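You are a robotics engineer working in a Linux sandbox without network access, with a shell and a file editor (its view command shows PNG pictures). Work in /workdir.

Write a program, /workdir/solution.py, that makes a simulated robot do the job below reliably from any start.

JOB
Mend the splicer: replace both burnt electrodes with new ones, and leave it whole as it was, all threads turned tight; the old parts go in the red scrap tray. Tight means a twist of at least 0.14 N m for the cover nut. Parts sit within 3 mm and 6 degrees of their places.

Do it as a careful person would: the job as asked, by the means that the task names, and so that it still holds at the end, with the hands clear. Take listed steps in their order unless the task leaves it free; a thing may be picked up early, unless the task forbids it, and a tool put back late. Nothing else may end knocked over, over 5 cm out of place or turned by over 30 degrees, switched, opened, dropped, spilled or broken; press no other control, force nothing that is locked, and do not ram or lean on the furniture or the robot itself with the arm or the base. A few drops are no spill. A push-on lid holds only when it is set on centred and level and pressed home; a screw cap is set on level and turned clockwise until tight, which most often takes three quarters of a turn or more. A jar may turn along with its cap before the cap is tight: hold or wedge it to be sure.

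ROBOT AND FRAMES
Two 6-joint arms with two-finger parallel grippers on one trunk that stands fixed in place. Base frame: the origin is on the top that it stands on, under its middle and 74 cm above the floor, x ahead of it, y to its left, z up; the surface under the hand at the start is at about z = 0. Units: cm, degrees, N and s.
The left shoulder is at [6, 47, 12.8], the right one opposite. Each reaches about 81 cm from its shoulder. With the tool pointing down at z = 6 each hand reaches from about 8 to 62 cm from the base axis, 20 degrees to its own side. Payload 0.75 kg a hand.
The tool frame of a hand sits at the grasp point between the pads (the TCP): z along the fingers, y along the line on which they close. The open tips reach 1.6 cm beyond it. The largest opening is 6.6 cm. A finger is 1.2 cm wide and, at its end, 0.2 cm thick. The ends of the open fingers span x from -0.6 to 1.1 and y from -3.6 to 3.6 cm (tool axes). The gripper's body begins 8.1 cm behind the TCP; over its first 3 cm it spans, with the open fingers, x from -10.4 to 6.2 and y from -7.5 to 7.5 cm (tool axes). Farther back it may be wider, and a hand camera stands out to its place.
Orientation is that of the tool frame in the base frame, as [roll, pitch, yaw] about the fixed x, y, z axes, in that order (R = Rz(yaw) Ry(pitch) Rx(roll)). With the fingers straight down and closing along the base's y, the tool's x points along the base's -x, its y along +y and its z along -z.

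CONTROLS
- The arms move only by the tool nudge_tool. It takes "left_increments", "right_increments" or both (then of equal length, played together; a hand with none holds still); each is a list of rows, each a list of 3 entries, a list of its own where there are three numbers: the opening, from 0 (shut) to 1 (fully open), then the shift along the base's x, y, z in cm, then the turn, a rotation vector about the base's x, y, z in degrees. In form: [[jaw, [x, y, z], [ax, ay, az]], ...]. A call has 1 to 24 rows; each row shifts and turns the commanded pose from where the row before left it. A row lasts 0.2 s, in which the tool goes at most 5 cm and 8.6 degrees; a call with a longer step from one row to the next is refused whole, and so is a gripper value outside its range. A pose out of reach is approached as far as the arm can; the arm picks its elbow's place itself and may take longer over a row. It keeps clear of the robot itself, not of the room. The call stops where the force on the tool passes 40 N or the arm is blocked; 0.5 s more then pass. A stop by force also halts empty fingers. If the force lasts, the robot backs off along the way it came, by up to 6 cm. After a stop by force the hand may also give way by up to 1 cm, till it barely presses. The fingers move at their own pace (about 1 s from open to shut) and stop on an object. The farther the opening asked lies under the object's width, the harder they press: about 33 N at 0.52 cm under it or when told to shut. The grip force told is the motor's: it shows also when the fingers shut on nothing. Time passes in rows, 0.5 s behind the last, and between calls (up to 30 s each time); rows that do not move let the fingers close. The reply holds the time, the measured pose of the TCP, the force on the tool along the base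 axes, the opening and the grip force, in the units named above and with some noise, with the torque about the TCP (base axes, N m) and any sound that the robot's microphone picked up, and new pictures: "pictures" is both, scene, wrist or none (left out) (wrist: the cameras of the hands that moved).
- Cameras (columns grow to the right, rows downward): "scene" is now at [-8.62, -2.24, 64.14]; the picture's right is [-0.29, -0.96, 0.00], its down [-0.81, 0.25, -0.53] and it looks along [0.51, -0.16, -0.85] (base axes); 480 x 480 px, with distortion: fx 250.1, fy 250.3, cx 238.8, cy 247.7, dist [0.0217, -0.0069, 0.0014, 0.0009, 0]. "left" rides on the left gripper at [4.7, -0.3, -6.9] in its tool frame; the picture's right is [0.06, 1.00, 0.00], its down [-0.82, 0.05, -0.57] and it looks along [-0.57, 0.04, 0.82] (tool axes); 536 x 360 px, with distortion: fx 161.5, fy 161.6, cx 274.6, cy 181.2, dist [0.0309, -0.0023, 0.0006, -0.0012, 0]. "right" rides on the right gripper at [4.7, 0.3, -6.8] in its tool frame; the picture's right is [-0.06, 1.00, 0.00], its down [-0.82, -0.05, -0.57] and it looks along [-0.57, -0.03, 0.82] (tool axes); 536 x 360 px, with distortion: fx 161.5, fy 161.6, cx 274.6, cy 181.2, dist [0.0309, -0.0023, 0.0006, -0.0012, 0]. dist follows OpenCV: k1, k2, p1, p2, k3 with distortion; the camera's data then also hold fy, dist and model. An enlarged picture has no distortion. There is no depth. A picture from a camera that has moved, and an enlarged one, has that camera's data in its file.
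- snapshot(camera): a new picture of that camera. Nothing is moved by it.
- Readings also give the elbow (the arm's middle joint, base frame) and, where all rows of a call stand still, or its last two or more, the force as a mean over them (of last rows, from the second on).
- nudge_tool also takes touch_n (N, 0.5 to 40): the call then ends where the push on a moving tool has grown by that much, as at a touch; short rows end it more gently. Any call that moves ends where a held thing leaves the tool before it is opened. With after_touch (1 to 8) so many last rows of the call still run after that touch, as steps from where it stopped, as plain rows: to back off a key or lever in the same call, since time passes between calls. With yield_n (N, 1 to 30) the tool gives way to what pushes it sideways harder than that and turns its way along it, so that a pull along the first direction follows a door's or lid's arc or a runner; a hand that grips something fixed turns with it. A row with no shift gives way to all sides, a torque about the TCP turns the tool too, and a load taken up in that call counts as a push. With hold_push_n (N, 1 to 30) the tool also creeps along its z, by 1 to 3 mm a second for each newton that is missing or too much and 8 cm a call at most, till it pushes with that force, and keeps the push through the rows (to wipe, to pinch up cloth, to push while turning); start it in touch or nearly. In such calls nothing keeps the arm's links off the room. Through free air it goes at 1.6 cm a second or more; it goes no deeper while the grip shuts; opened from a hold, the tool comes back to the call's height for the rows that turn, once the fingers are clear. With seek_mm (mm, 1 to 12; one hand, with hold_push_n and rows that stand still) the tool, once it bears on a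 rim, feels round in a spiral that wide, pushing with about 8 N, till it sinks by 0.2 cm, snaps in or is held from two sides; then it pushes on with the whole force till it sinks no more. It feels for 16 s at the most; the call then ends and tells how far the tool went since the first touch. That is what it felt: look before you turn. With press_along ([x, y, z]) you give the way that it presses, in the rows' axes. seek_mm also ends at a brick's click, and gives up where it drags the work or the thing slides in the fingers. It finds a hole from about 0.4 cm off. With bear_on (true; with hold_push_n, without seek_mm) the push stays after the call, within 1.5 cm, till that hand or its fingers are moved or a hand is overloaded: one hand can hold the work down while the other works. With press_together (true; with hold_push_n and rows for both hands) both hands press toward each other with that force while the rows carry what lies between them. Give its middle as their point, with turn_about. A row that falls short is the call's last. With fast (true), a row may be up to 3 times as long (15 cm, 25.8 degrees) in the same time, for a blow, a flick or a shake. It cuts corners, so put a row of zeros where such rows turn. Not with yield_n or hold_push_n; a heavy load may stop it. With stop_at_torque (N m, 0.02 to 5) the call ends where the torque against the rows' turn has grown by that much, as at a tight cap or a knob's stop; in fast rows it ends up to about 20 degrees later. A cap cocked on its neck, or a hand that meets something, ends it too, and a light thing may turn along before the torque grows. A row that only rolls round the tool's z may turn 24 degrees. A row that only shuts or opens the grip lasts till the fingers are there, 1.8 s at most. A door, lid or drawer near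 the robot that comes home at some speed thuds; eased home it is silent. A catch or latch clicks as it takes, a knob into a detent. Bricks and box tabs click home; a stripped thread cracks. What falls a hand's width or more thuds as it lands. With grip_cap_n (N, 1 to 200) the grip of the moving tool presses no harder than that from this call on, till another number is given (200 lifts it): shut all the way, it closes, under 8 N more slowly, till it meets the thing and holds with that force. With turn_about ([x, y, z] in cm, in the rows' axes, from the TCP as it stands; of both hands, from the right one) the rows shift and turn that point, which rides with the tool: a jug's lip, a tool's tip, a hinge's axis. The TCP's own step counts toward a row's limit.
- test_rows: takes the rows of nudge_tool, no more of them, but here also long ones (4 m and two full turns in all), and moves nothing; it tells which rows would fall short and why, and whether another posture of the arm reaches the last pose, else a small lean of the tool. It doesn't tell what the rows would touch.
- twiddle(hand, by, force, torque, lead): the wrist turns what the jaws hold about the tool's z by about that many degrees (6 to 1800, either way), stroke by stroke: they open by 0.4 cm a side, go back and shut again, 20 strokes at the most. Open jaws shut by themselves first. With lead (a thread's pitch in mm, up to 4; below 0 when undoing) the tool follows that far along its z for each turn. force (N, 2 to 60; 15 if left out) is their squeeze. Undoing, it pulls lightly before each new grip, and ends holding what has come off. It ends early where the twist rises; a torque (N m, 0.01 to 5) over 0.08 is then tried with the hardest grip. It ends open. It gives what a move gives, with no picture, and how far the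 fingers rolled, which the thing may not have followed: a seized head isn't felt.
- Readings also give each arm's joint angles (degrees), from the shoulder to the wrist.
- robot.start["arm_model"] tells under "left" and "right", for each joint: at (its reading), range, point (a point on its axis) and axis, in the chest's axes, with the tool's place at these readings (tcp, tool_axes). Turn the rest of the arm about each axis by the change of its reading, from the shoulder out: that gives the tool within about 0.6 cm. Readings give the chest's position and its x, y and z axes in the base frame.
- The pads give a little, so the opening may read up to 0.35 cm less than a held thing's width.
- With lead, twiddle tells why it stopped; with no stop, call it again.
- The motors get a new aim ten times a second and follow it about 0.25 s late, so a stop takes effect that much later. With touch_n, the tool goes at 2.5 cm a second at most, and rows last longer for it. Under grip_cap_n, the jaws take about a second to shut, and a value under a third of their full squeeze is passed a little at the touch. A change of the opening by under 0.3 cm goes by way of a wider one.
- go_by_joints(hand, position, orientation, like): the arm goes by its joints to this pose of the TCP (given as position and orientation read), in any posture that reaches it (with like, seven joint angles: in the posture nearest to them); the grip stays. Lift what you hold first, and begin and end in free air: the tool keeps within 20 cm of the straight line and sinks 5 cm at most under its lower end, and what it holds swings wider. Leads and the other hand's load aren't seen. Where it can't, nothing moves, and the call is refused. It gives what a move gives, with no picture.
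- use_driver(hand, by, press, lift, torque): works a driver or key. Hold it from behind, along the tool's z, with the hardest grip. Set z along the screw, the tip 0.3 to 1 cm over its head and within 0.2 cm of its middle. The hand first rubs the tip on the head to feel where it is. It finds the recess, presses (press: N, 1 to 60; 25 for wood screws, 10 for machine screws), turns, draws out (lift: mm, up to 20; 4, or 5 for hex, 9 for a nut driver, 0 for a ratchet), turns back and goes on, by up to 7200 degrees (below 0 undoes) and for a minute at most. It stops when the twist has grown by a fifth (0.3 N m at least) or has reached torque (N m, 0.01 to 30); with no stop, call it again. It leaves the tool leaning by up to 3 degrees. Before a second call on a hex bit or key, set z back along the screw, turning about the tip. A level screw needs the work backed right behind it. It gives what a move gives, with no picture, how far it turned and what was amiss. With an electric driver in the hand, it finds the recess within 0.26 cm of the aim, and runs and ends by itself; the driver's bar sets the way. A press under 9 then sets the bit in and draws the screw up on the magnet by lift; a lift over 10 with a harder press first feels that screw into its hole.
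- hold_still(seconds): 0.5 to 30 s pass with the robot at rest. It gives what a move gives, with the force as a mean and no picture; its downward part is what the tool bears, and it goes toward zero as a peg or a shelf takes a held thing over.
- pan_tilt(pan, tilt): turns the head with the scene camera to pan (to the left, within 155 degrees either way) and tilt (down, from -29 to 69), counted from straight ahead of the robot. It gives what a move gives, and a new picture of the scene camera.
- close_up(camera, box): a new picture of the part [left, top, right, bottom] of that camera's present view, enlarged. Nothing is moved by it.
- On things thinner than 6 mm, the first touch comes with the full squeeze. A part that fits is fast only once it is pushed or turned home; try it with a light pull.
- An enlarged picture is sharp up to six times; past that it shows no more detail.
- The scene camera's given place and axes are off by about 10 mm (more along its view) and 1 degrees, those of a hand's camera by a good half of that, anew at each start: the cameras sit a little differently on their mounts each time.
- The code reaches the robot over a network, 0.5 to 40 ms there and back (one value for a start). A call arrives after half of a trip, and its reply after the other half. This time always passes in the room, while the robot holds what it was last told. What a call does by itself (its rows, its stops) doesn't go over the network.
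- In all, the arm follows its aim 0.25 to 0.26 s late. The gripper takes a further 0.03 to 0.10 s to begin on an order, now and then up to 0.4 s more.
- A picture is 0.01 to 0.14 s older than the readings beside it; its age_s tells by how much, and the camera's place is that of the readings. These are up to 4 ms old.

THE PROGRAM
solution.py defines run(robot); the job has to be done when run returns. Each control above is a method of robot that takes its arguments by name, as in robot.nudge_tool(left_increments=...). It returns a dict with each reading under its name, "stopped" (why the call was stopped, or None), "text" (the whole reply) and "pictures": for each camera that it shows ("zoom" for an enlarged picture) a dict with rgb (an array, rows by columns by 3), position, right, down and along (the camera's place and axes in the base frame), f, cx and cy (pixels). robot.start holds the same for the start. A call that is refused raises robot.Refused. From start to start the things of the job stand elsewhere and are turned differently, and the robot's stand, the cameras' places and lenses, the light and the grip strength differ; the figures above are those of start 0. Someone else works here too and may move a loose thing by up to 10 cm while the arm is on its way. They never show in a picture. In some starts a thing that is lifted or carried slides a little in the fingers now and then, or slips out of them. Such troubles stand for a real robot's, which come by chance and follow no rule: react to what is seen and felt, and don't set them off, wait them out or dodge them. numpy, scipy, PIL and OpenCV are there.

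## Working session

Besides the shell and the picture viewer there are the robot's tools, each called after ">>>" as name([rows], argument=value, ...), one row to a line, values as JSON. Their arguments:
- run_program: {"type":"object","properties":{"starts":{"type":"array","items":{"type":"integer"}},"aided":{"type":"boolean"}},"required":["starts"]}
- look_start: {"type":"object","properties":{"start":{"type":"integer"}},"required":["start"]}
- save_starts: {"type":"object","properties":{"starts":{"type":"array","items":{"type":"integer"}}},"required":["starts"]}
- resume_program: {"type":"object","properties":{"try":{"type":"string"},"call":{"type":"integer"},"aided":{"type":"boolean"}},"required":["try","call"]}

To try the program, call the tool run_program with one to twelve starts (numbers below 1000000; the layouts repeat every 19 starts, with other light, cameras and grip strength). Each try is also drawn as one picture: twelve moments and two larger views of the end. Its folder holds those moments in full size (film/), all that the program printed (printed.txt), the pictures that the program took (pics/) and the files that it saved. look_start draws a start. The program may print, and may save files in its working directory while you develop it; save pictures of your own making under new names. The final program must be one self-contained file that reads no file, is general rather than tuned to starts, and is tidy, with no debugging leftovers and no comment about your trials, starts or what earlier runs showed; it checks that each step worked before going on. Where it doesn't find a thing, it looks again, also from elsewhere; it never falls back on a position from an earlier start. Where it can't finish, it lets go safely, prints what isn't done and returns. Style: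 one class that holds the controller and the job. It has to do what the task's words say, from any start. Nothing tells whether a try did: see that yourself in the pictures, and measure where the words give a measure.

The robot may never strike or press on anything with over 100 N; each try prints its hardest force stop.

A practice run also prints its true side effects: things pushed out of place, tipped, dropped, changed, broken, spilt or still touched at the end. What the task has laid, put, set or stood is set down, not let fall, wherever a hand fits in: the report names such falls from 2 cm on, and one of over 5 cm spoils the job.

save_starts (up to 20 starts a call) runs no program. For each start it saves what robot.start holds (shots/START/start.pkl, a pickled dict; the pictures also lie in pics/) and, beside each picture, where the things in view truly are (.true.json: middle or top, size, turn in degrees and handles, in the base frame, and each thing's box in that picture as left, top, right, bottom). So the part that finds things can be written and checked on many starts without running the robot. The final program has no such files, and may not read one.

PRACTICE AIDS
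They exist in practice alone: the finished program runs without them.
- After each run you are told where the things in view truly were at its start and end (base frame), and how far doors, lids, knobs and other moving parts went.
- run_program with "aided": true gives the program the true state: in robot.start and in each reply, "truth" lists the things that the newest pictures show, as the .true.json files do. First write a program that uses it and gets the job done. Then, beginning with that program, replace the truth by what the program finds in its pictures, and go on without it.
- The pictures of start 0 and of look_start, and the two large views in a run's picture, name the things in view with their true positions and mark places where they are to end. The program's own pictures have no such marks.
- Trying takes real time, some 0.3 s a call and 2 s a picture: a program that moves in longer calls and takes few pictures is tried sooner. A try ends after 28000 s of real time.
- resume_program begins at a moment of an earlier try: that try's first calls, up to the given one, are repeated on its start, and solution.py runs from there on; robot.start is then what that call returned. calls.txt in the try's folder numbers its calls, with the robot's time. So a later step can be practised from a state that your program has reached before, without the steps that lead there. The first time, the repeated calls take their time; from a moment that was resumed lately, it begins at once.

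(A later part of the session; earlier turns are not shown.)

```bash
cd /workdir; ls; wc -l src/*; cat build.sh
```

```text
__pycache__
build.sh
ctl.py
ctl_old.py
dbg.py
dev.py
ed.py
ep.sh
ex.py
eyes.pkl
kin.py
lg.sh
lib.py
models.py
mont.py
pics
plot.py
runs
shots
show.py
solution.py
src
src_v1
src_v2
start0
t1.py
t10.py
t11.py
t12.py
t13.py
t14.py
t15.py
t16.py
t17.py
t18.py
t19.py
t2.py
t20.py
t21.py
t22.py
t23.py
t24.py
t25.py
t26.py
t27.py
t28.py
t29.py
t3.py
t30.py
t31.py
t32.py
t33.py
t34.py
t35.py
t36.py
t37.py
t38.py
t39.py
t4.py
t40.py
t41.py
t42.py
t43.py
t44.py
t45.py
t46.py
t47.py
t48.py
t49.py
t5.py
t6.py
t7.py
t8.py
t9.py
vis.py
  424 src/a_vision.py
  208 src/b_things.py
  132 src/c_arm.py
  914 src/d_job.py
  158 src/z_dev.py
 1836 total
#!/bin/bash
# build.sh final | build.sh dev [LAST] [RESUME]
cd /workdir; cat src/[a-d]_*.py > solution.py
if [ "$1" = dev ]; then cat src/z_dev.py >> solution.py; printf "LAST = %s\nRESUME = '%s'\n" "${2:-None}" "$3" >> solution.py; fi
python3 -m py_compile solution.py && wc -l solution.py
```

```bash
cd /workdir; cat src/c_arm.py
```

```text
# ---------------------------------------------------------------- the arms

JOINTS = [0, 1, 3, 4, 5, 6]
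UPPER_ARM, BEND, FOREARM, WRIST = 30.596, np.radians(11.23), 30.0, 19.98
LIMITS = np.radians([(-170, -100, 25, -170, 10, -171), (170, 68, 175, 170, 123, 171)])
FULL_OPENING = 6.6
HAND = wireframe([box(3.5, 7.5, (-11.1, -8.1)), box((-10.4, -3.5), 2.3, (-13.5, -8.1)),
                  box((3.5, 6.4), 2.3, (-11, -6.3)), box(2.3, 5.5, (-8.1, -5.5))], 3.0)


def make_arm(name, side, start):
    """An arm. Its joint angles q are counted alike for both arms: waist, shoulder, elbow, forearm, pitch, roll."""
    axes = np.transpose([(0.06 * side, 0.998, 0), (-0.817, 0.049 * side, -0.575), (-0.574, 0.035 * side, 0.818)])
    shoulder = np.add(start['arm_model'][name]['point'][1], start['chest position'])
    return NS(name=name, on=None, shoulder=shoulder, signs=np.array([-side, 1, 1, -side, 1, -side]),
              home=pose((shoulder[0] + 28, shoulder[1], 33), DOWN), lean=np.zeros(3), jaw=1.0,
              eye=pose((4.7, -0.3 * side, -6.8), Rot.from_matrix(axes).as_matrix()),
              lens=make_view(start['pictures'][name]))


def at_home(arm):
    return np.linalg.norm(arm.T[:3, 3] - arm.home[:3, 3]) < 2


def forward(arm, q):
    """The tool's pose as it is read, the elbow and the wrist."""
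    waist, shoulder, elbow, twist, pitch, roll = np.moveaxis(q, -1, 0)
    first = arm.shoulder + UPPER_ARM * (about(2, waist) @ about(1, shoulder + BEND))[..., 2]
    forearm = about(2, waist) @ about(1, shoulder + elbow)
    second = first + FOREARM * forearm[..., 2]
    R = forearm @ about(2, twist) @ about(1, pitch) @ about(2, roll)
    return pose(second + WRIST * R[..., 2], R), first, second


def inverse(arm, T):
    """The joint angles at which the tool's pose is read as T; they break the limits where T is out of reach."""
    x, y, z = np.moveaxis(T[..., :3, 3] - WRIST * T[..., :3, 2] - arm.shoulder, -1, 0)
    waist, out = np.arctan2(y, x), np.hypot(x, y)
    fold = np.arccos(np.clip((out ** 2 + z ** 2 - UPPER_ARM ** 2 - FOREARM ** 2) / (2 * UPPER_ARM * FOREARM), -1, 1))
    upper = np.arctan2(out, z) - np.arctan2(FOREARM * np.sin(fold), UPPER_ARM + FOREARM * np.cos(fold))
    M = (about(2, waist) @ about(1, upper + fold)).swapaxes(-1, -2) @ T[..., :3, :3]
    return np.stack([waist, upper - BEND, fold + BEND, np.arctan2(M[..., 1, 2], M[..., 0, 2]),
                     np.arccos(np.clip(M[..., 2, 2], -1, 1)), np.arctan2(M[..., 2, 1], -M[..., 2, 0])], -1)


def reachable(q):
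    return ((q > LIMITS[0]) & (q < LIMITS[1])).all(-1)


def polar(arm, p):
    """How far from the shoulder's axis a point lies, and in which direction."""
    x, y, _ = np.moveaxis(p - arm.shoulder, -1, 0)
    return np.hypot(x, y), np.arctan2(y, x)


def leaned(arm, T, sign=1):
    """The tool's true pose from the one that is read (sign 1), or the other way (sign -1)."""
    _, bearing = polar(arm, T[..., :3, 3])
    return pose(T[..., :3, 3], turn(sign * about(2, bearing) @ arm.lean) @ T[..., :3, :3])


def solve(arm, T):
    return inverse(arm, leaned(arm, T, -1))


def backed(T, height):
    """The tool's pose drawn back along its fingers."""
    return T @ pose((0, 0, -height))


def dead_band(arm, q):
    """The middle and half the width of the range in which each joint's aim may lie without moving the joint."""
    reach, _ = polar(arm, forward(arm, q)[0][:3, 3])
    return (np.radians([0, -0.021 * reach, -0.5, 0, 0, 0]),
            np.radians([0.12, 0.1 + 0.015 * reach, 0.47, 0.18, 0.3, 0.13]))


def joint_path(corners):
    """Joint angles in small steps along straight lines through the corners."""
    steps = np.radians([3, 3, 4, 6, 6, 7])
    return np.vstack([corners[0]] + [np.linspace(a, b, int(np.abs((b - a) / steps).max()) + 2)[1:]
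                                     for a, b in zip(corners, corners[1:])])


def raised(arm, q, height, most):
    """Corners of a path from q up to the height, with the tool upright, and from there in to a reach of most."""
    p = forward(arm, q)[0][:3, 3]
    reach, bearing = polar(arm, p)
    reach = np.clip(reach, 21, [99, most])
    upright = at(arm.shoulder[0] + reach * np.cos(bearing), arm.shoulder[1] + reach * np.sin(bearing),
                 max(p[2], height), np.degrees(bearing - q[5])) @ pose(R=DOWN)
    corners = solve(arm, upright)
    corners[:, 5] = q[5]
    return list(corners[reachable(corners)])


def strain(arm, T):
    """How awkward tool poses are: far out, close to the arm's own foot, or with the wrist wound up."""
    q = solve(arm, np.stack([T, backed(T, HOVER)]))
    reach, _ = polar(arm, T[..., :3, 3])
    body, _ = polar(arm, backed(T, 8.1)[..., :3, 3])
    cost = ((reach - 32).clip(0) / 13) ** 4 + ((20 - body).clip(0) / 2) ** 2 + (q[0, ..., 5] / np.radians(160)) ** 4
    return np.where(reachable(q).all(0) & (body > 15), cost, np.inf)


def clearance(arm, q, width, load, solids):
    """For each row of joint angles the room left between the solids and the arm with its load (points in the
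    tool's frame); below zero where they come too close, or the hand to the table."""
    T, elbow, wrist = forward(arm, q)
    T = leaned(arm, T)
    ends = np.vstack([wireframe(fingers(width), 1.5), load])
    tool = np.vstack([ends, HAND]) @ T[:, :3, :3].swapaxes(1, 2) + T[:, None, :3, 3]
    links = np.concatenate([np.linspace(a, b, 8, axis=1) for a, b in (
        (np.broadcast_to(arm.shoulder, elbow.shape), elbow), (elbow, wrist), (wrist, backed(T, 13)[:, :3, 3]))], 1)
    margins = np.repeat([0.2, 0.6, 2.8], [len(ends), len(HAND), links.shape[1]])
    room = (distance(np.concatenate([tool, links], 1), solids) - margins).min(1)
    return np.where(tool[:, len(ends):, 2].min(1) > 1.5, room, -9.0)


def as_rows(arm, aims, longest=(4.8, 8.4, 23.0)):
    """The rows of nudge_tool that lead from the arm's present aim through these; longest holds a row's most for
    a shift, a turn and a mere roll."""
    poses, rows = forward(arm, np.vstack([arm.aim, aims]))[0], []
    for A, B in zip(poses, poses[1:]):
        d = gap(A, B)
        shift, turned = np.linalg.norm(d[:3]), np.degrees(np.linalg.norm(d[3:]))
        rolling = shift < 1e-3 and np.linalg.norm(np.cross(d[3:], B[:3, 2])) < 1e-4
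        n = int(max(shift / longest[0], turned / longest[2 if rolling else 1])) + 1
        rows += [[float(arm.jaw), (d[:3] / n).tolist(), np.degrees(d[3:] / n).tolist()]] * n
    return rows
```

```bash
cd /workdir; sed -n 1,460p src/d_job.py
```

```text
# ---------------------------------------------------------------- the controller and the job

HOVER, NEAR = 5.0, 1.6
LOST, ROUGH, FINE = (2.0, 1.5, 4.0, 5.0), (1.0, 0.4, 0.8, 4.0), (0.2, 0.2, 0.7, 1.5)
FALLEN = (0.5, 0.5, 8.0, 8.0)
CONFIRMED = 0.5
TRIES = 14
EMPTY, KNURL = 0.5, 1.85  # the least openings at which the fingers hold anything, and a nut by its head
TIGHT = 0.14
WIGGLE = ((0, 0), (1, 0), (-1, 0), (0, 1), (0, -1), (2, 0), (-2, 0), (0, 2), (0, -2))
NO_LOAD = np.zeros((0, 3))
DECK_GRID = np.dstack(np.broadcast_arrays(*np.ogrid[-10:10:0.1, -10:10:0.1], 0.8))
Setback = RuntimeError  # raised where a step did not work out


class SplicerRepair:
    def __init__(self, robot):
        self.robot = robot
        self.snapped = True
        self.arms = [make_arm('left', 1, robot.start), make_arm('right', -1, robot.start)]
        self.absorb(robot.start)
        for arm in self.arms:
            self.synchronise(arm)
        self.splicer, self.tray, self.holder, self.leaflet = make_splicer(), make_tray(), make_holder(), make_leaflet()
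        self.hood, self.bridge = make_hood(), make_bridge()
        sides = (('first', 1), ('second', -1))
        self.nuts = [make_nut(f'{which} cover nut', side) for which, side in sides]
        self.covers = [make_cover(f'{which} electrode cover', side) for which, side in sides]
        self.burnt = [make_electrode(f'{which} burnt electrode', side, BROWN, SOOT) for which, side in sides]
        self.new = [make_electrode(f'{which} new electrode', side, WHITE, WHITE) for which, side in sides]
        fitted = [self.hood, self.bridge, *self.nuts, *self.covers, *self.burnt]
        for item in fitted:
            item.on, item.T = self.splicer, item.seat
        self.things = [self.leaflet, self.splicer, self.tray, self.holder, *self.new, *fitted]
        self.mast = make_mast()
        self.head = self.table = self.deck = None
        self.head_error = np.zeros(3)

    # ------------------------------------------------------------ moving an arm

    def listen(self, reply):
        """Notes whether the hood was last heard to snap in or to pop off."""
        heard = str(reply.get('heard'))
        if 'snap' in heard or 'pop' in heard:
            self.snapped = heard.rfind('snap') > heard.rfind('pop')
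        return reply

    def absorb(self, reply):
        for arm in self.arms:
            R = Rot.from_euler('xyz', reply[arm.name + '_orientation'], degrees=True).as_matrix()
            read = pose(reply[arm.name + '_position'], R)
            arm.q, arm.T = inverse(arm, read), leaned(arm, read)
            arm.width, arm.twist = reply[arm.name + '_gripper_width'], reply[arm.name + '_torque'][2]
            arm.force = np.array(reply[arm.name + '_ft_force'])
        return self.listen(reply)

    def synchronise(self, arm):
        """Gives the arm an absolute aim at the place where it rests, so that the aim is known from here on."""
        aim = arm.q + dead_band(arm, arm.q)[0]
        T = forward(arm, aim)[0]
        try:
            self.absorb(self.robot.go_by_joints(
                hand=arm.name, position=T[:3, 3].tolist(),
                orientation=Rot.from_matrix(T[:3, :3]).as_euler('xyz', degrees=True).tolist(),
                like=np.insert(np.degrees(arm.q) * arm.signs, 2, 0).tolist()))
            arm.aim = aim
        except self.robot.Refused:
            arm.aim = arm.q

    def send(self, arm, aims, **options):
        """Sends the arm through these aims (joint angles). False if a twist stopped it, as was asked for."""
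        rows, due = as_rows(arm, aims), forward(arm, arm.aim)[0][:3, 3]
        for chunk in (rows[first:first + 24] for first in range(0, len(rows), 24)):
            reply = self.absorb(self.robot.nudge_tool(**{arm.name + '_increments': chunk}, **options))
            due = due + np.sum([shift for _, shift, _ in chunk], 0)
            if reply['stopped'] or np.linalg.norm(arm.T[:3, 3] - due) > 4:
                self.synchronise(arm)
                if 'stop_at_torque' in options and 'torque' in str(reply['stopped']):
                    return False
                raise Setback(f'the {arm.name} arm was stopped: {reply["stopped"] or "it fell short"}')
        arm.aim = aims[-1]
        return True

    def follow(self, arm, path, gain=0.45):
        """Moves through these joint angles, with each joint's aim a dead band ahead of it. The true aim drifts from
        the one that is reckoned, so this share of what is missing at the end is put down to that."""
        path = np.vstack([arm.q, path])
        sides = np.sign(np.diff(path, axis=0)) * (np.ptp(path, axis=0) > np.radians(0.04))
        bands = [dead_band(arm, q) for q in path]
        self.send(arm, [q + middle + side * half
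                        for q, (middle, half), side in zip(path, bands, np.vstack([0.8 * sides[0], sides]))])
        if np.linalg.norm(forward(arm, path[-1])[0][:3, 3] - arm.T[:3, 3]) > 1.2:
            self.synchronise(arm)
            raise Setback(f'the {arm.name} hand did not get to where it was sent')
        arm.aim = arm.aim - gain * (path[-1] - arm.q)

    def line(self, arm, goal, step=1.5, gain=0.45):
        d = gap(arm.T, goal)
        n = int(max(np.linalg.norm(d[:3]) / step, np.degrees(np.linalg.norm(d[3:])) / 6)) + 1
        path = solve(arm, blend(arm.T, goal, np.arange(1, n + 1) / n))
        if not (np.abs(path - LIMITS.mean(0)) < np.ptp(LIMITS, axis=0) / 2 + np.radians(2)).all():
            raise Setback(f'a place is out of the {arm.name} arm\'s reach')
        self.follow(arm, path, gain)

    def relax(self, arm):
        """Sets each joint's aim to the middle of its dead band, where it neither pushes nor creeps."""
        self.send(arm, [arm.q + dead_band(arm, arm.q)[0]])

    def roll(self, arm, angle, rate=22.0, **options):
        """Turns the hand alone to this angle of its last joint, by rate degrees a row."""
        goal = np.r_[arm.aim[:5], np.radians(angle)]
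        n = int(np.degrees(abs(goal[5] - arm.aim[5])) / rate) + 1
        return self.send(arm, np.linspace(arm.aim, goal, n + 1)[1:], **options)

    def settle(self, arm, goal, point=TIPS, within=0.07, height=0.13):
        """Brings a point that rides with the tool to where it lies when the tool is at the goal."""
        for attempt in range(12):
            error = apply(goal, point) - apply(arm.T, point)
            turned = np.degrees(np.linalg.norm(gap(arm.T, goal)[3:]))
            if max(np.hypot(*error[:2]) / within, abs(error[2]) / height, turned / 0.8) < 1 + max(attempt - 4, 0) / 4:
                return
            self.line(arm, goal)
        raise Setback(f'the {arm.name} hand does not come to its place')

    def lower(self, arm, goal, step=0.4):
        """Goes to the goal in short stages; how far short of it the tool meets something. A tool that lags behind
        but feels nothing is given a push, since its joints may merely stick."""
        start, way, forces = arm.T, goal[:3, 3] - arm.T[:3, 3], []
        n = int(np.linalg.norm(way) / step) + 1
        way /= np.linalg.norm(way)
        for stage in blend(start, goal, np.arange(1, n + 1) / n):
            self.line(arm, stage, 0.25, 0.25)
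            forces.append(-arm.force @ way)
            reached, felt = arm.T[:3, 3], forces[-1] - forces[0]
            lags = (stage[:3, 3] - reached) @ way > 0.25
            if felt > (5 if lags else 14):
                break
            if lags:
                self.line(arm, pose(0.3 * way) @ stage, 0.25, 0)
                if (arm.T[:3, 3] - reached) @ way < 0.12:
                    break
                reached = arm.T[:3, 3]
        self.relax(arm)
        return (goal[:3, 3] - reached) @ way

    def open(self, arm, width):
        if abs(arm.jaw * FULL_OPENING - width) > 0.01:
            arm.jaw = width / FULL_OPENING
            self.send(arm, [arm.aim])

    def shut(self, arm, item, grasp):
        self.relax(arm)
        arm.jaw = 0.0
        self.send(arm, [arm.aim], grip_cap_n=item.squeeze)
        if abs(arm.width + 0.09 - grasp.width) > grasp.slack:
            raise Setback(f'the fingers did not get hold of the {item.name}')

    # ------------------------------------------------------------ planning

    def load_of(self, arm):
        return next((item for item in self.things if item.on is arm), None)

    def known(self):
        return [item for item in self.things if item.T is not None and (item.on is None or item.on.T is not None)]

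    def seated(self, item):
        """Whether a part sits on its guides in the splicer, and does not merely lie on the deck."""
        return item.on is self.splicer and apart(item.T, item.seat) < 0.45 and upright(item.T) \
            and item.T[2, 3] < item.seat[2, 3] + item.entry + 0.3

    def fallen(self, item):
        return not self.seated(item) if item.on is self.splicer else not upright(where(item))

    def detail(self, *spared):
        """The solids of the splicer and of what is on it."""
        return [s for item in self.known() if self.splicer in (item, item.on) and item not in spared
                for s in placed(item.model, where(item))]

    def obstacles(self, *spared):
        """The solids to keep clear of. Sparing the splicer spares what sits in it."""
        return self.mast + [s for item in self.known() if item not in spared and item.on not in self.arms
                            and not (item.on is self.splicer and item.on in spared)
                            for s in placed(item.bulk, where(item))]

    def cost(self, arm, T, width, load, solids):
        """How awkward and how cramped these tool poses are, and the way down to them; infinite where they fail."""
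        cost = strain(arm, T)
        able = np.isfinite(cost)
        if able.any():
            room = np.minimum(*(clearance(arm, solve(arm, backed(T[able], height)), width, load, solids)
                                for height in (0, HOVER)))
            cost[able] += np.where(room > 0, (3 - room).clip(0) ** 2, np.inf)
        return cost

    def paths(self, arm, end):
        """Joint paths to these joint angles that keep clear of all things: the low and roomy ones first."""
        item, solids, found = self.load_of(arm), self.obstacles(), []
        load = apply(item.T, wireframe(item.bulk, 2.0)) if item else NO_LOAD
        for height, most in product((0, 14, 18, 22, 26, 30, 34), (60, 44, 32)):
            path = joint_path([arm.q, *raised(arm, arm.q, height, most), *raised(arm, end, height, most)[::-1], end])
            room = clearance(arm, path, arm.width, load, solids)
            if room.min() > min(room[0], room[-1], 0.3) - 0.3:
                found.append((((4 - room).clip(0) ** 2).sum() + 0.05 * len(path) + 0.05 * height, path))
                found.sort(key=lambda entry: entry[0])
            if room.min() > min(room[0], room[-1], 4) - 0.1:
                yield found.pop(0)[1]
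        yield from (path for _, path in found)

    def route(self, arm, goal, onward=0.0):
        """A joint path to the goal on which the arm also keeps clear of the robot itself, and from whose end it can
        go onward along its fingers; None if there is none."""
        end, beyond = solve(arm, goal), solve(arm, backed(goal, -onward))
        for path in self.paths(arm, end) if reachable(end) else ():
            aims = np.vstack([path[np.linspace(0, len(path) - 1, 16).astype(int)[1:]], beyond])
            verdict = self.robot.test_rows(**{arm.name + '_increments': as_rows(arm, aims, (50, 120, 120))})['text']
            if 'fall short' not in verdict:
                return path
            if 'no clear posture' in verdict:
                break
        return None

    def go(self, arm, goal):
        path = self.route(arm, goal)
        if path is None:
            raise Setback(f'there is no free way for the {arm.name} arm')
        self.follow(arm, path[1:])

    def make_way(self, arm=None):
        """Takes all other arms to their homes."""
        for other in self.arms:
            if other is not arm and not at_home(other):
                self.go(other, other.home)

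    def travel(self, arm, goal):
        self.make_way(arm)
        self.go(arm, goal)

    def can_approach(self, arm, goal):
        self.make_way(arm)
        return self.route(arm, backed(goal, HOVER), HOVER + 0.3) is not None

    def places(self, item, carrier):
        """Where a part may be put, in the frame of what carries it: its seat, the tray's floor or the free mat."""
        if carrier is self.splicer:
            return item.seat[None]
        if carrier is self.tray:
            x, y, yaw = np.transpose(list(product(np.linspace(-3, 3, 5), (-1.3, 0, 1.3), range(0, 360, 30))))
            places = at(x, y, carrier.floor, yaw)
            corners = places[:, :2, :3] @ item.corners.T + places[:, :2, 3:]
            return places[(np.abs(corners).max(2) < (4.4, 3.0)).all(1)]
        spots = self.table.places[::3, ::3][self.table.room[::3, ::3] > item.radius + 2.5]
        spots = spots[distance(spots + [0, 0, 0.2], self.obstacles(item)) > item.radius + 2]
        x, y, _ = np.repeat(spots, 4, 0).T
        return at(x, y, 0, np.tile([0, 90, 180, 270], len(spots)))

    def put_costs(self, arm, item, grasp, carrier, places):
        T = where(carrier) @ places @ grasp.held
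        cost = self.cost(arm, T, grasp.opening, apply(inv(grasp.held), wireframe(item.bulk, 2.0)),
                         self.obstacles(item, carrier))
        if carrier is None:
            reach, _ = polar(arm, T[:, :3, 3])
            room = distance(places[:, :3, 3] * [1, 1, 0] + [0, 0, 0.2], self.obstacles(item)) - item.radius
            cost += ((26 - reach).clip(0) / 3) ** 2 + (5 - room).clip(0) ** 2
            cost += np.linalg.norm(T[:, :2, 3] - self.splicer.T[:2, 3], axis=1) / 15
        return cost

    def picks(self, item, grasps):
        """The arms and grasps by which a part can be taken up, or is held, each with its cost."""
        if item.on in self.arms:
            return [(0.0, item.on, grasp(inv(item.T), item.on.width, min(item.on.width + 1.3, FULL_OPENING)))]
        if not grasps:
            return []
        T, solids = where(item) @ np.array([grasp.T for grasp in grasps]), self.obstacles(item, item.on)
        opening = max(grasp.opening for grasp in grasps)
        return [(cost + grasp.cost, arm, grasp) for arm in self.arms
                for cost, grasp in zip(self.cost(arm, T, opening, NO_LOAD, solids), grasps) if cost < np.inf]

    def carries(self, item, grasps, carrier, places, onward=0.0):
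        """The ways to take a part to one of the places with one of the grasps."""
        picks = self.picks(item, grasps)
        if carrier is self.splicer:
            options = [(cost, arm, grasp, np.eye(4)) for cost, arm, grasp in picks if fits_in(item, grasp.held)]
        else:
            options = [(cost + extra, arm, grasp, stance) for cost, arm, grasp in picks
                       for extra, stance in stances(item, grasp.held)]
        ways = []
        for cost, arm, grasp, stance in sorted(options, key=lambda option: option[0])[:30]:
            costs = cost + onward + self.put_costs(arm, item, grasp, carrier, places @ stance)
            if np.min(costs, initial=np.inf) < np.inf:
                ways.append(NS(cost=costs.min(), arm=arm, grasp=grasp, carrier=carrier,
                               place=places[costs.argmin()] @ stance))
        return sorted(ways, key=lambda way: way.cost)

    def ways(self, item, carrier):
        """The ways to take a part to its goal, or to a spot on the mat from which it can get there; best first."""
        grasps, places = [] if self.fallen(item) else item.grasps, self.places(item, carrier)
        ways = self.carries(item, grasps, carrier, places)
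        yield from (way for way in ways if way.cost < 10)
        ways = [way for way in ways if way.cost >= 10]
        spots = self.places(item, None)
        onward = np.zeros(len(spots)) if carrier is None else np.min([
            self.put_costs(arm, item, grasp, None, spots) + self.put_costs(arm, item, grasp, carrier, places).min()
            + grasp.cost for arm in self.arms for grasp in item.grasps], axis=0)
        if item.on not in self.arms and not self.seated(item):
            grasps = grasps + makeshifts(item, self.detail(item) if item.on is self.splicer else [])
        ways += self.carries(item, grasps, None, spots[onward < np.inf], onward[onward < np.inf] + 2)
        yield from sorted(ways, key=lambda way: way.cost)

    def plan(self, item, carrier):
        for way in self.ways(item, carrier):
            if (item.on is way.arm or self.can_approach(way.arm, where(item) @ way.grasp.T)) and (
                    self.can_approach(way.arm, where(way.carrier) @ way.place @ way.grasp.held)):
                return way
        raise Setback(f'there is no way to take the {item.name} to its place')

    # ------------------------------------------------------------ looking

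    def look(self, arm, point=None, zoom=2.0):
        """An enlarged picture round a point, from a hand's camera or (arm None) from the head's."""
        lens = arm.lens if arm else self.head
        if arm:
            lens.T = arm.T @ arm.eye
        half = lens.size / 2 / zoom
        middle = np.clip(pixels(lens, apply(arm.T, (0.3, 0, 6)) if point is None else point), half, lens.size - half)
        reply = self.listen(self.robot.close_up(camera=arm.name if arm else 'scene',
                                                box=np.r_[middle - half, middle + half].astype(int).tolist()))
        view = make_view(reply['pictures']['zoom'])
        view.T = lens.T
        if arm:
            view.fingers = placed(fingers(arm.width), arm.T)
        return view

    def setting(self, view, item, T, riders=()):
        """The solids near a thing at this pose, but for those of its riders, and the colour behind them."""
        others = [s for other in self.known() if other not in (item, self.tray, self.leaflet, *riders)
                  and apart(where(other), T) < other.radius + item.radius + 4
                  for s in placed(other.model, where(other))]
        return others + view.fingers, RED if self.carrier_at(item, T[:3, 3]) is self.tray else MAT

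    def match(self, view, item, prior, spread, loose=None):
        """Fits a thing along with all that sits on it, but for the part that may be loose."""
        riders = [other for other in self.things if other.on is item and other is not loose]
        model = item.model + [s for other in riders for s in placed(other.model, other.T)]
        return fit(view, model, prior, spread, item.cue.patch, *self.setting(view, item, prior, riders))

    def track(self, view, item, spread, loose=None):
        """Updates a thing's pose from a picture; False if the picture does not confirm it."""
        result = self.match(view, item, where(item), spread, loose)
        if result.quality > CONFIRMED:
            item.T = inv(where(item.on)) @ result.T
        return result.quality > CONFIRMED

    def carrier_at(self, item, place):
        """What a part at this place rests on; None for the table."""
        if item.seat is not None and place[2] > DECK_HEIGHT - 2:
            return self.splicer
        for carrier in (self.holder, self.tray):
            if carrier.T is not None and item.radius < 3 and \
                    distance(np.array([*place[:2], carrier.T[2, 3] + 0.3]), placed(carrier.bulk, carrier.T)) < 0:
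                return carrier
        return None

    def on_table(self, view, item, cue, centre, half):
        """The places on the table over which a picture may show a thing's patch, the likeliest first."""
        places = blobs(view, cue, np.array([*centre[:2], cue.patch[2] - item.corners[:, 2].min()]), half)
        cells = np.round(places[:, :2] - self.table.places[0, 0, :2]).astype(int).clip(0, len(self.table.top) - 1)
        places = places[self.table.top[cells[:, 0], cells[:, 1]]]
        screens = [(other.bulk, inv(view.T) @ other.T) for other in (self.leaflet, self.splicer)
                   if other is not item and other.T is not None]
        depth = apply(inv(view.T), places)[:, 2]
        return places[cast(screens, rays(view, pixels(view, places)))[0] > depth + 2] * [1, 1, 0]

    def chart_deck(self, item):
        """The deck as the head's camera sees it, redrawn on a grid that rides with the splicer; the cells in which
        the part shows; and the camera's place in the splicer's frame."""
        self.make_way()
        view = self.look(None, self.splicer.T[:3, 3], 4.5)
        view.T = inv(self.match(view, self.splicer, self.splicer.T, ROUGH).T) @ view.T
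        uv = pixels(view, DECK_GRID)
        own = [(item.model, inv(view.T) @ item.T)] if item.on is self.splicer else []
        return NS(chart=sample(features(cv2.GaussianBlur(view.rgb, (0, 0), 1.0)), uv), eye=view.T[:3, 3],
                  shown=np.isfinite(cast(own, rays(view, uv).reshape(-1, 3))[0]).reshape(uv.shape[:2]))

    def leads(self, item):
        """Where a part may have come to lie in the splicer's frame: where the deck has changed since the part's move
        began, and in its seat."""
        now, known = self.chart_deck(item), placed(self.detail(item), inv(self.splicer.T))
        changed = (differences(self.deck.chart, now.chart) / 0.2).clip(0, 1)
        changed[cv2.dilate(np.uint8(self.deck.shown), np.ones((7, 7))) > 0] = 0
        places = []
        for cell in DECK_GRID[peaks(cv2.GaussianBlur(changed, (0, 0), 5), 15, 0.25)][:4]:
            feet = cell + np.outer(np.arange(5, -1, -0.2), now.eye - cell) / now.eye[2] - [0, 0, item.cue.patch[2] / 2]
            places += list(feet[distance(feet, known) < 0][:1])
        return places + [apply(item.seat, item.cue.patch * [1, 1, 0])]

    def candidates(self, view, item, cue, centre, half, leads):
        """The places round the centre at which a thing may stand, the likeliest first."""
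        places = self.on_table(view, item, cue, centre, half)
        if item.T is not None:
            last = apply(where(item), cue.patch)
            last[2] = apply(where(item), item.corners)[:, 2].min() if item.on is self.splicer else 0.0
            ranks = np.r_[np.arange(len(places)), 1.5] + np.r_[np.linalg.norm(places - last, axis=1).clip(0, 14), 0]
            places = np.vstack([places, last])[np.argsort(ranks)]
        places = np.vstack([*(apply(self.splicer.T, lead) for lead in leads), places[:14]])
        if item in self.new and self.holder.T is not None:
            grid = list(product(np.linspace(-3.6, 3.6, 7), np.linspace(-3, 3, 6), [0]))
            places = np.vstack([places, apply(self.holder.T, grid)])
        return places[np.linalg.norm(places[:, :2] - centre[:2], axis=1) < half]

    def taken(self, item, place):
        """Whether another part is known to be at this place; in the splicer only one of the same kind counts."""
        return any(other is not item and other.seat is not None and item.seat is not None
                   and (other.on is not self.splicer or other.cue.size == item.cue.size)
                   and np.linalg.norm(place - where(other)[:3, 3]) < 1.3 for other in self.known())

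    def credible(self, view, item, result):
        """Whether a fit shows the thing itself, and not something else that is known."""
        if result.quality < (0.76 if item in self.new + self.burnt else 0.6) or self.taken(item, result.T[:3, 3]):
            return False
        if item.seat is None or self.carrier_at(item, result.T[:3, 3]) in (self.holder, self.splicer):
            return True
        return novelty(view, item.model, result.T, *self.setting(view, item, result.T)) > 0.35

    def guesses(self, item, cue, place):
        """The poses in which a thing may lie at a place. It stands upright at the start, and in its seat."""
        carrier = self.carrier_at(item, place)
        floor = carrier.T[2, 3] + carrier.floor if carrier in (self.holder, self.tray) else place[2]
        in_seat = carrier is self.splicer and np.allclose(place, apply(carrier.T @ item.seat, cue.patch * [1, 1, 0]))
        for rest in item.rests[:1 if item.T is None or in_seat else None]:
            stance, span = standing(item, rest), item.turns if rest[2, 2] > 0.99 else 360
            patch = cue.patch if rest[2, 2] > 0.99 else apply(stance, item.corners).mean(0)
            last = carrier.T @ item.seat if in_seat else np.eye(4) if item.T is None else where(item)
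            for yaw in sorted(np.arange(-span / 2, span / 2, 30), key=abs) or [0]:
                yield at(*place[:2], floor, yaw + heading(last)) @ at(*-patch[:2]) @ stance

    def find(self, arm, item, centre, half, leads=(), spread=(0.4, 0.3, 0.8, 12.0)):
        """Searches round the centre for a thing, with a hand's camera or the head's; False if it is not seen."""
        wide, view, found = self.look(arm, centre, 1.0), None, []
        cue = self.hood.cue if self.hood.on is item else item.cue
        if arm and leads:
            self.track(wide, self.splicer, ROUGH, item)
        for place in self.candidates(wide, item, cue, centre, half, leads):
            if self.taken(item, place):
                continue
            if view is None or np.abs(pixels(view, place) / view.size - 0.5).max() > 0.18:
                width = wide.f * item.radius / np.linalg.norm(place - wide.T[:3, 3])
                view = self.look(arm, place, np.clip(wide.size[1] / (3.5 * width), 1.0, 2.5 if arm else 6.0))
            doubts = (0.6, 0.6, 14.0, 12.0) if place[2] > 5 else (spread[0] + cue.size / 12, *spread[1:])
            results = [self.match(view, item, prior, doubts) for prior in self.guesses(item, cue, place)]
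            found += [result for result in results if self.credible(view, item, result)]
            if any(result.quality > 0.85 and result.support > 12 for result in found):
                break
        if found:
            T = max(found, key=evidence).T
            item.on = self.carrier_at(item, T[:3, 3])
            item.T = inv(where(item.on)) @ T
        return bool(found)

    def vantage(self, arm, point, side=None):
        """A pose in free air from which a hand's camera sees the point, at best from this side; None if there is
```

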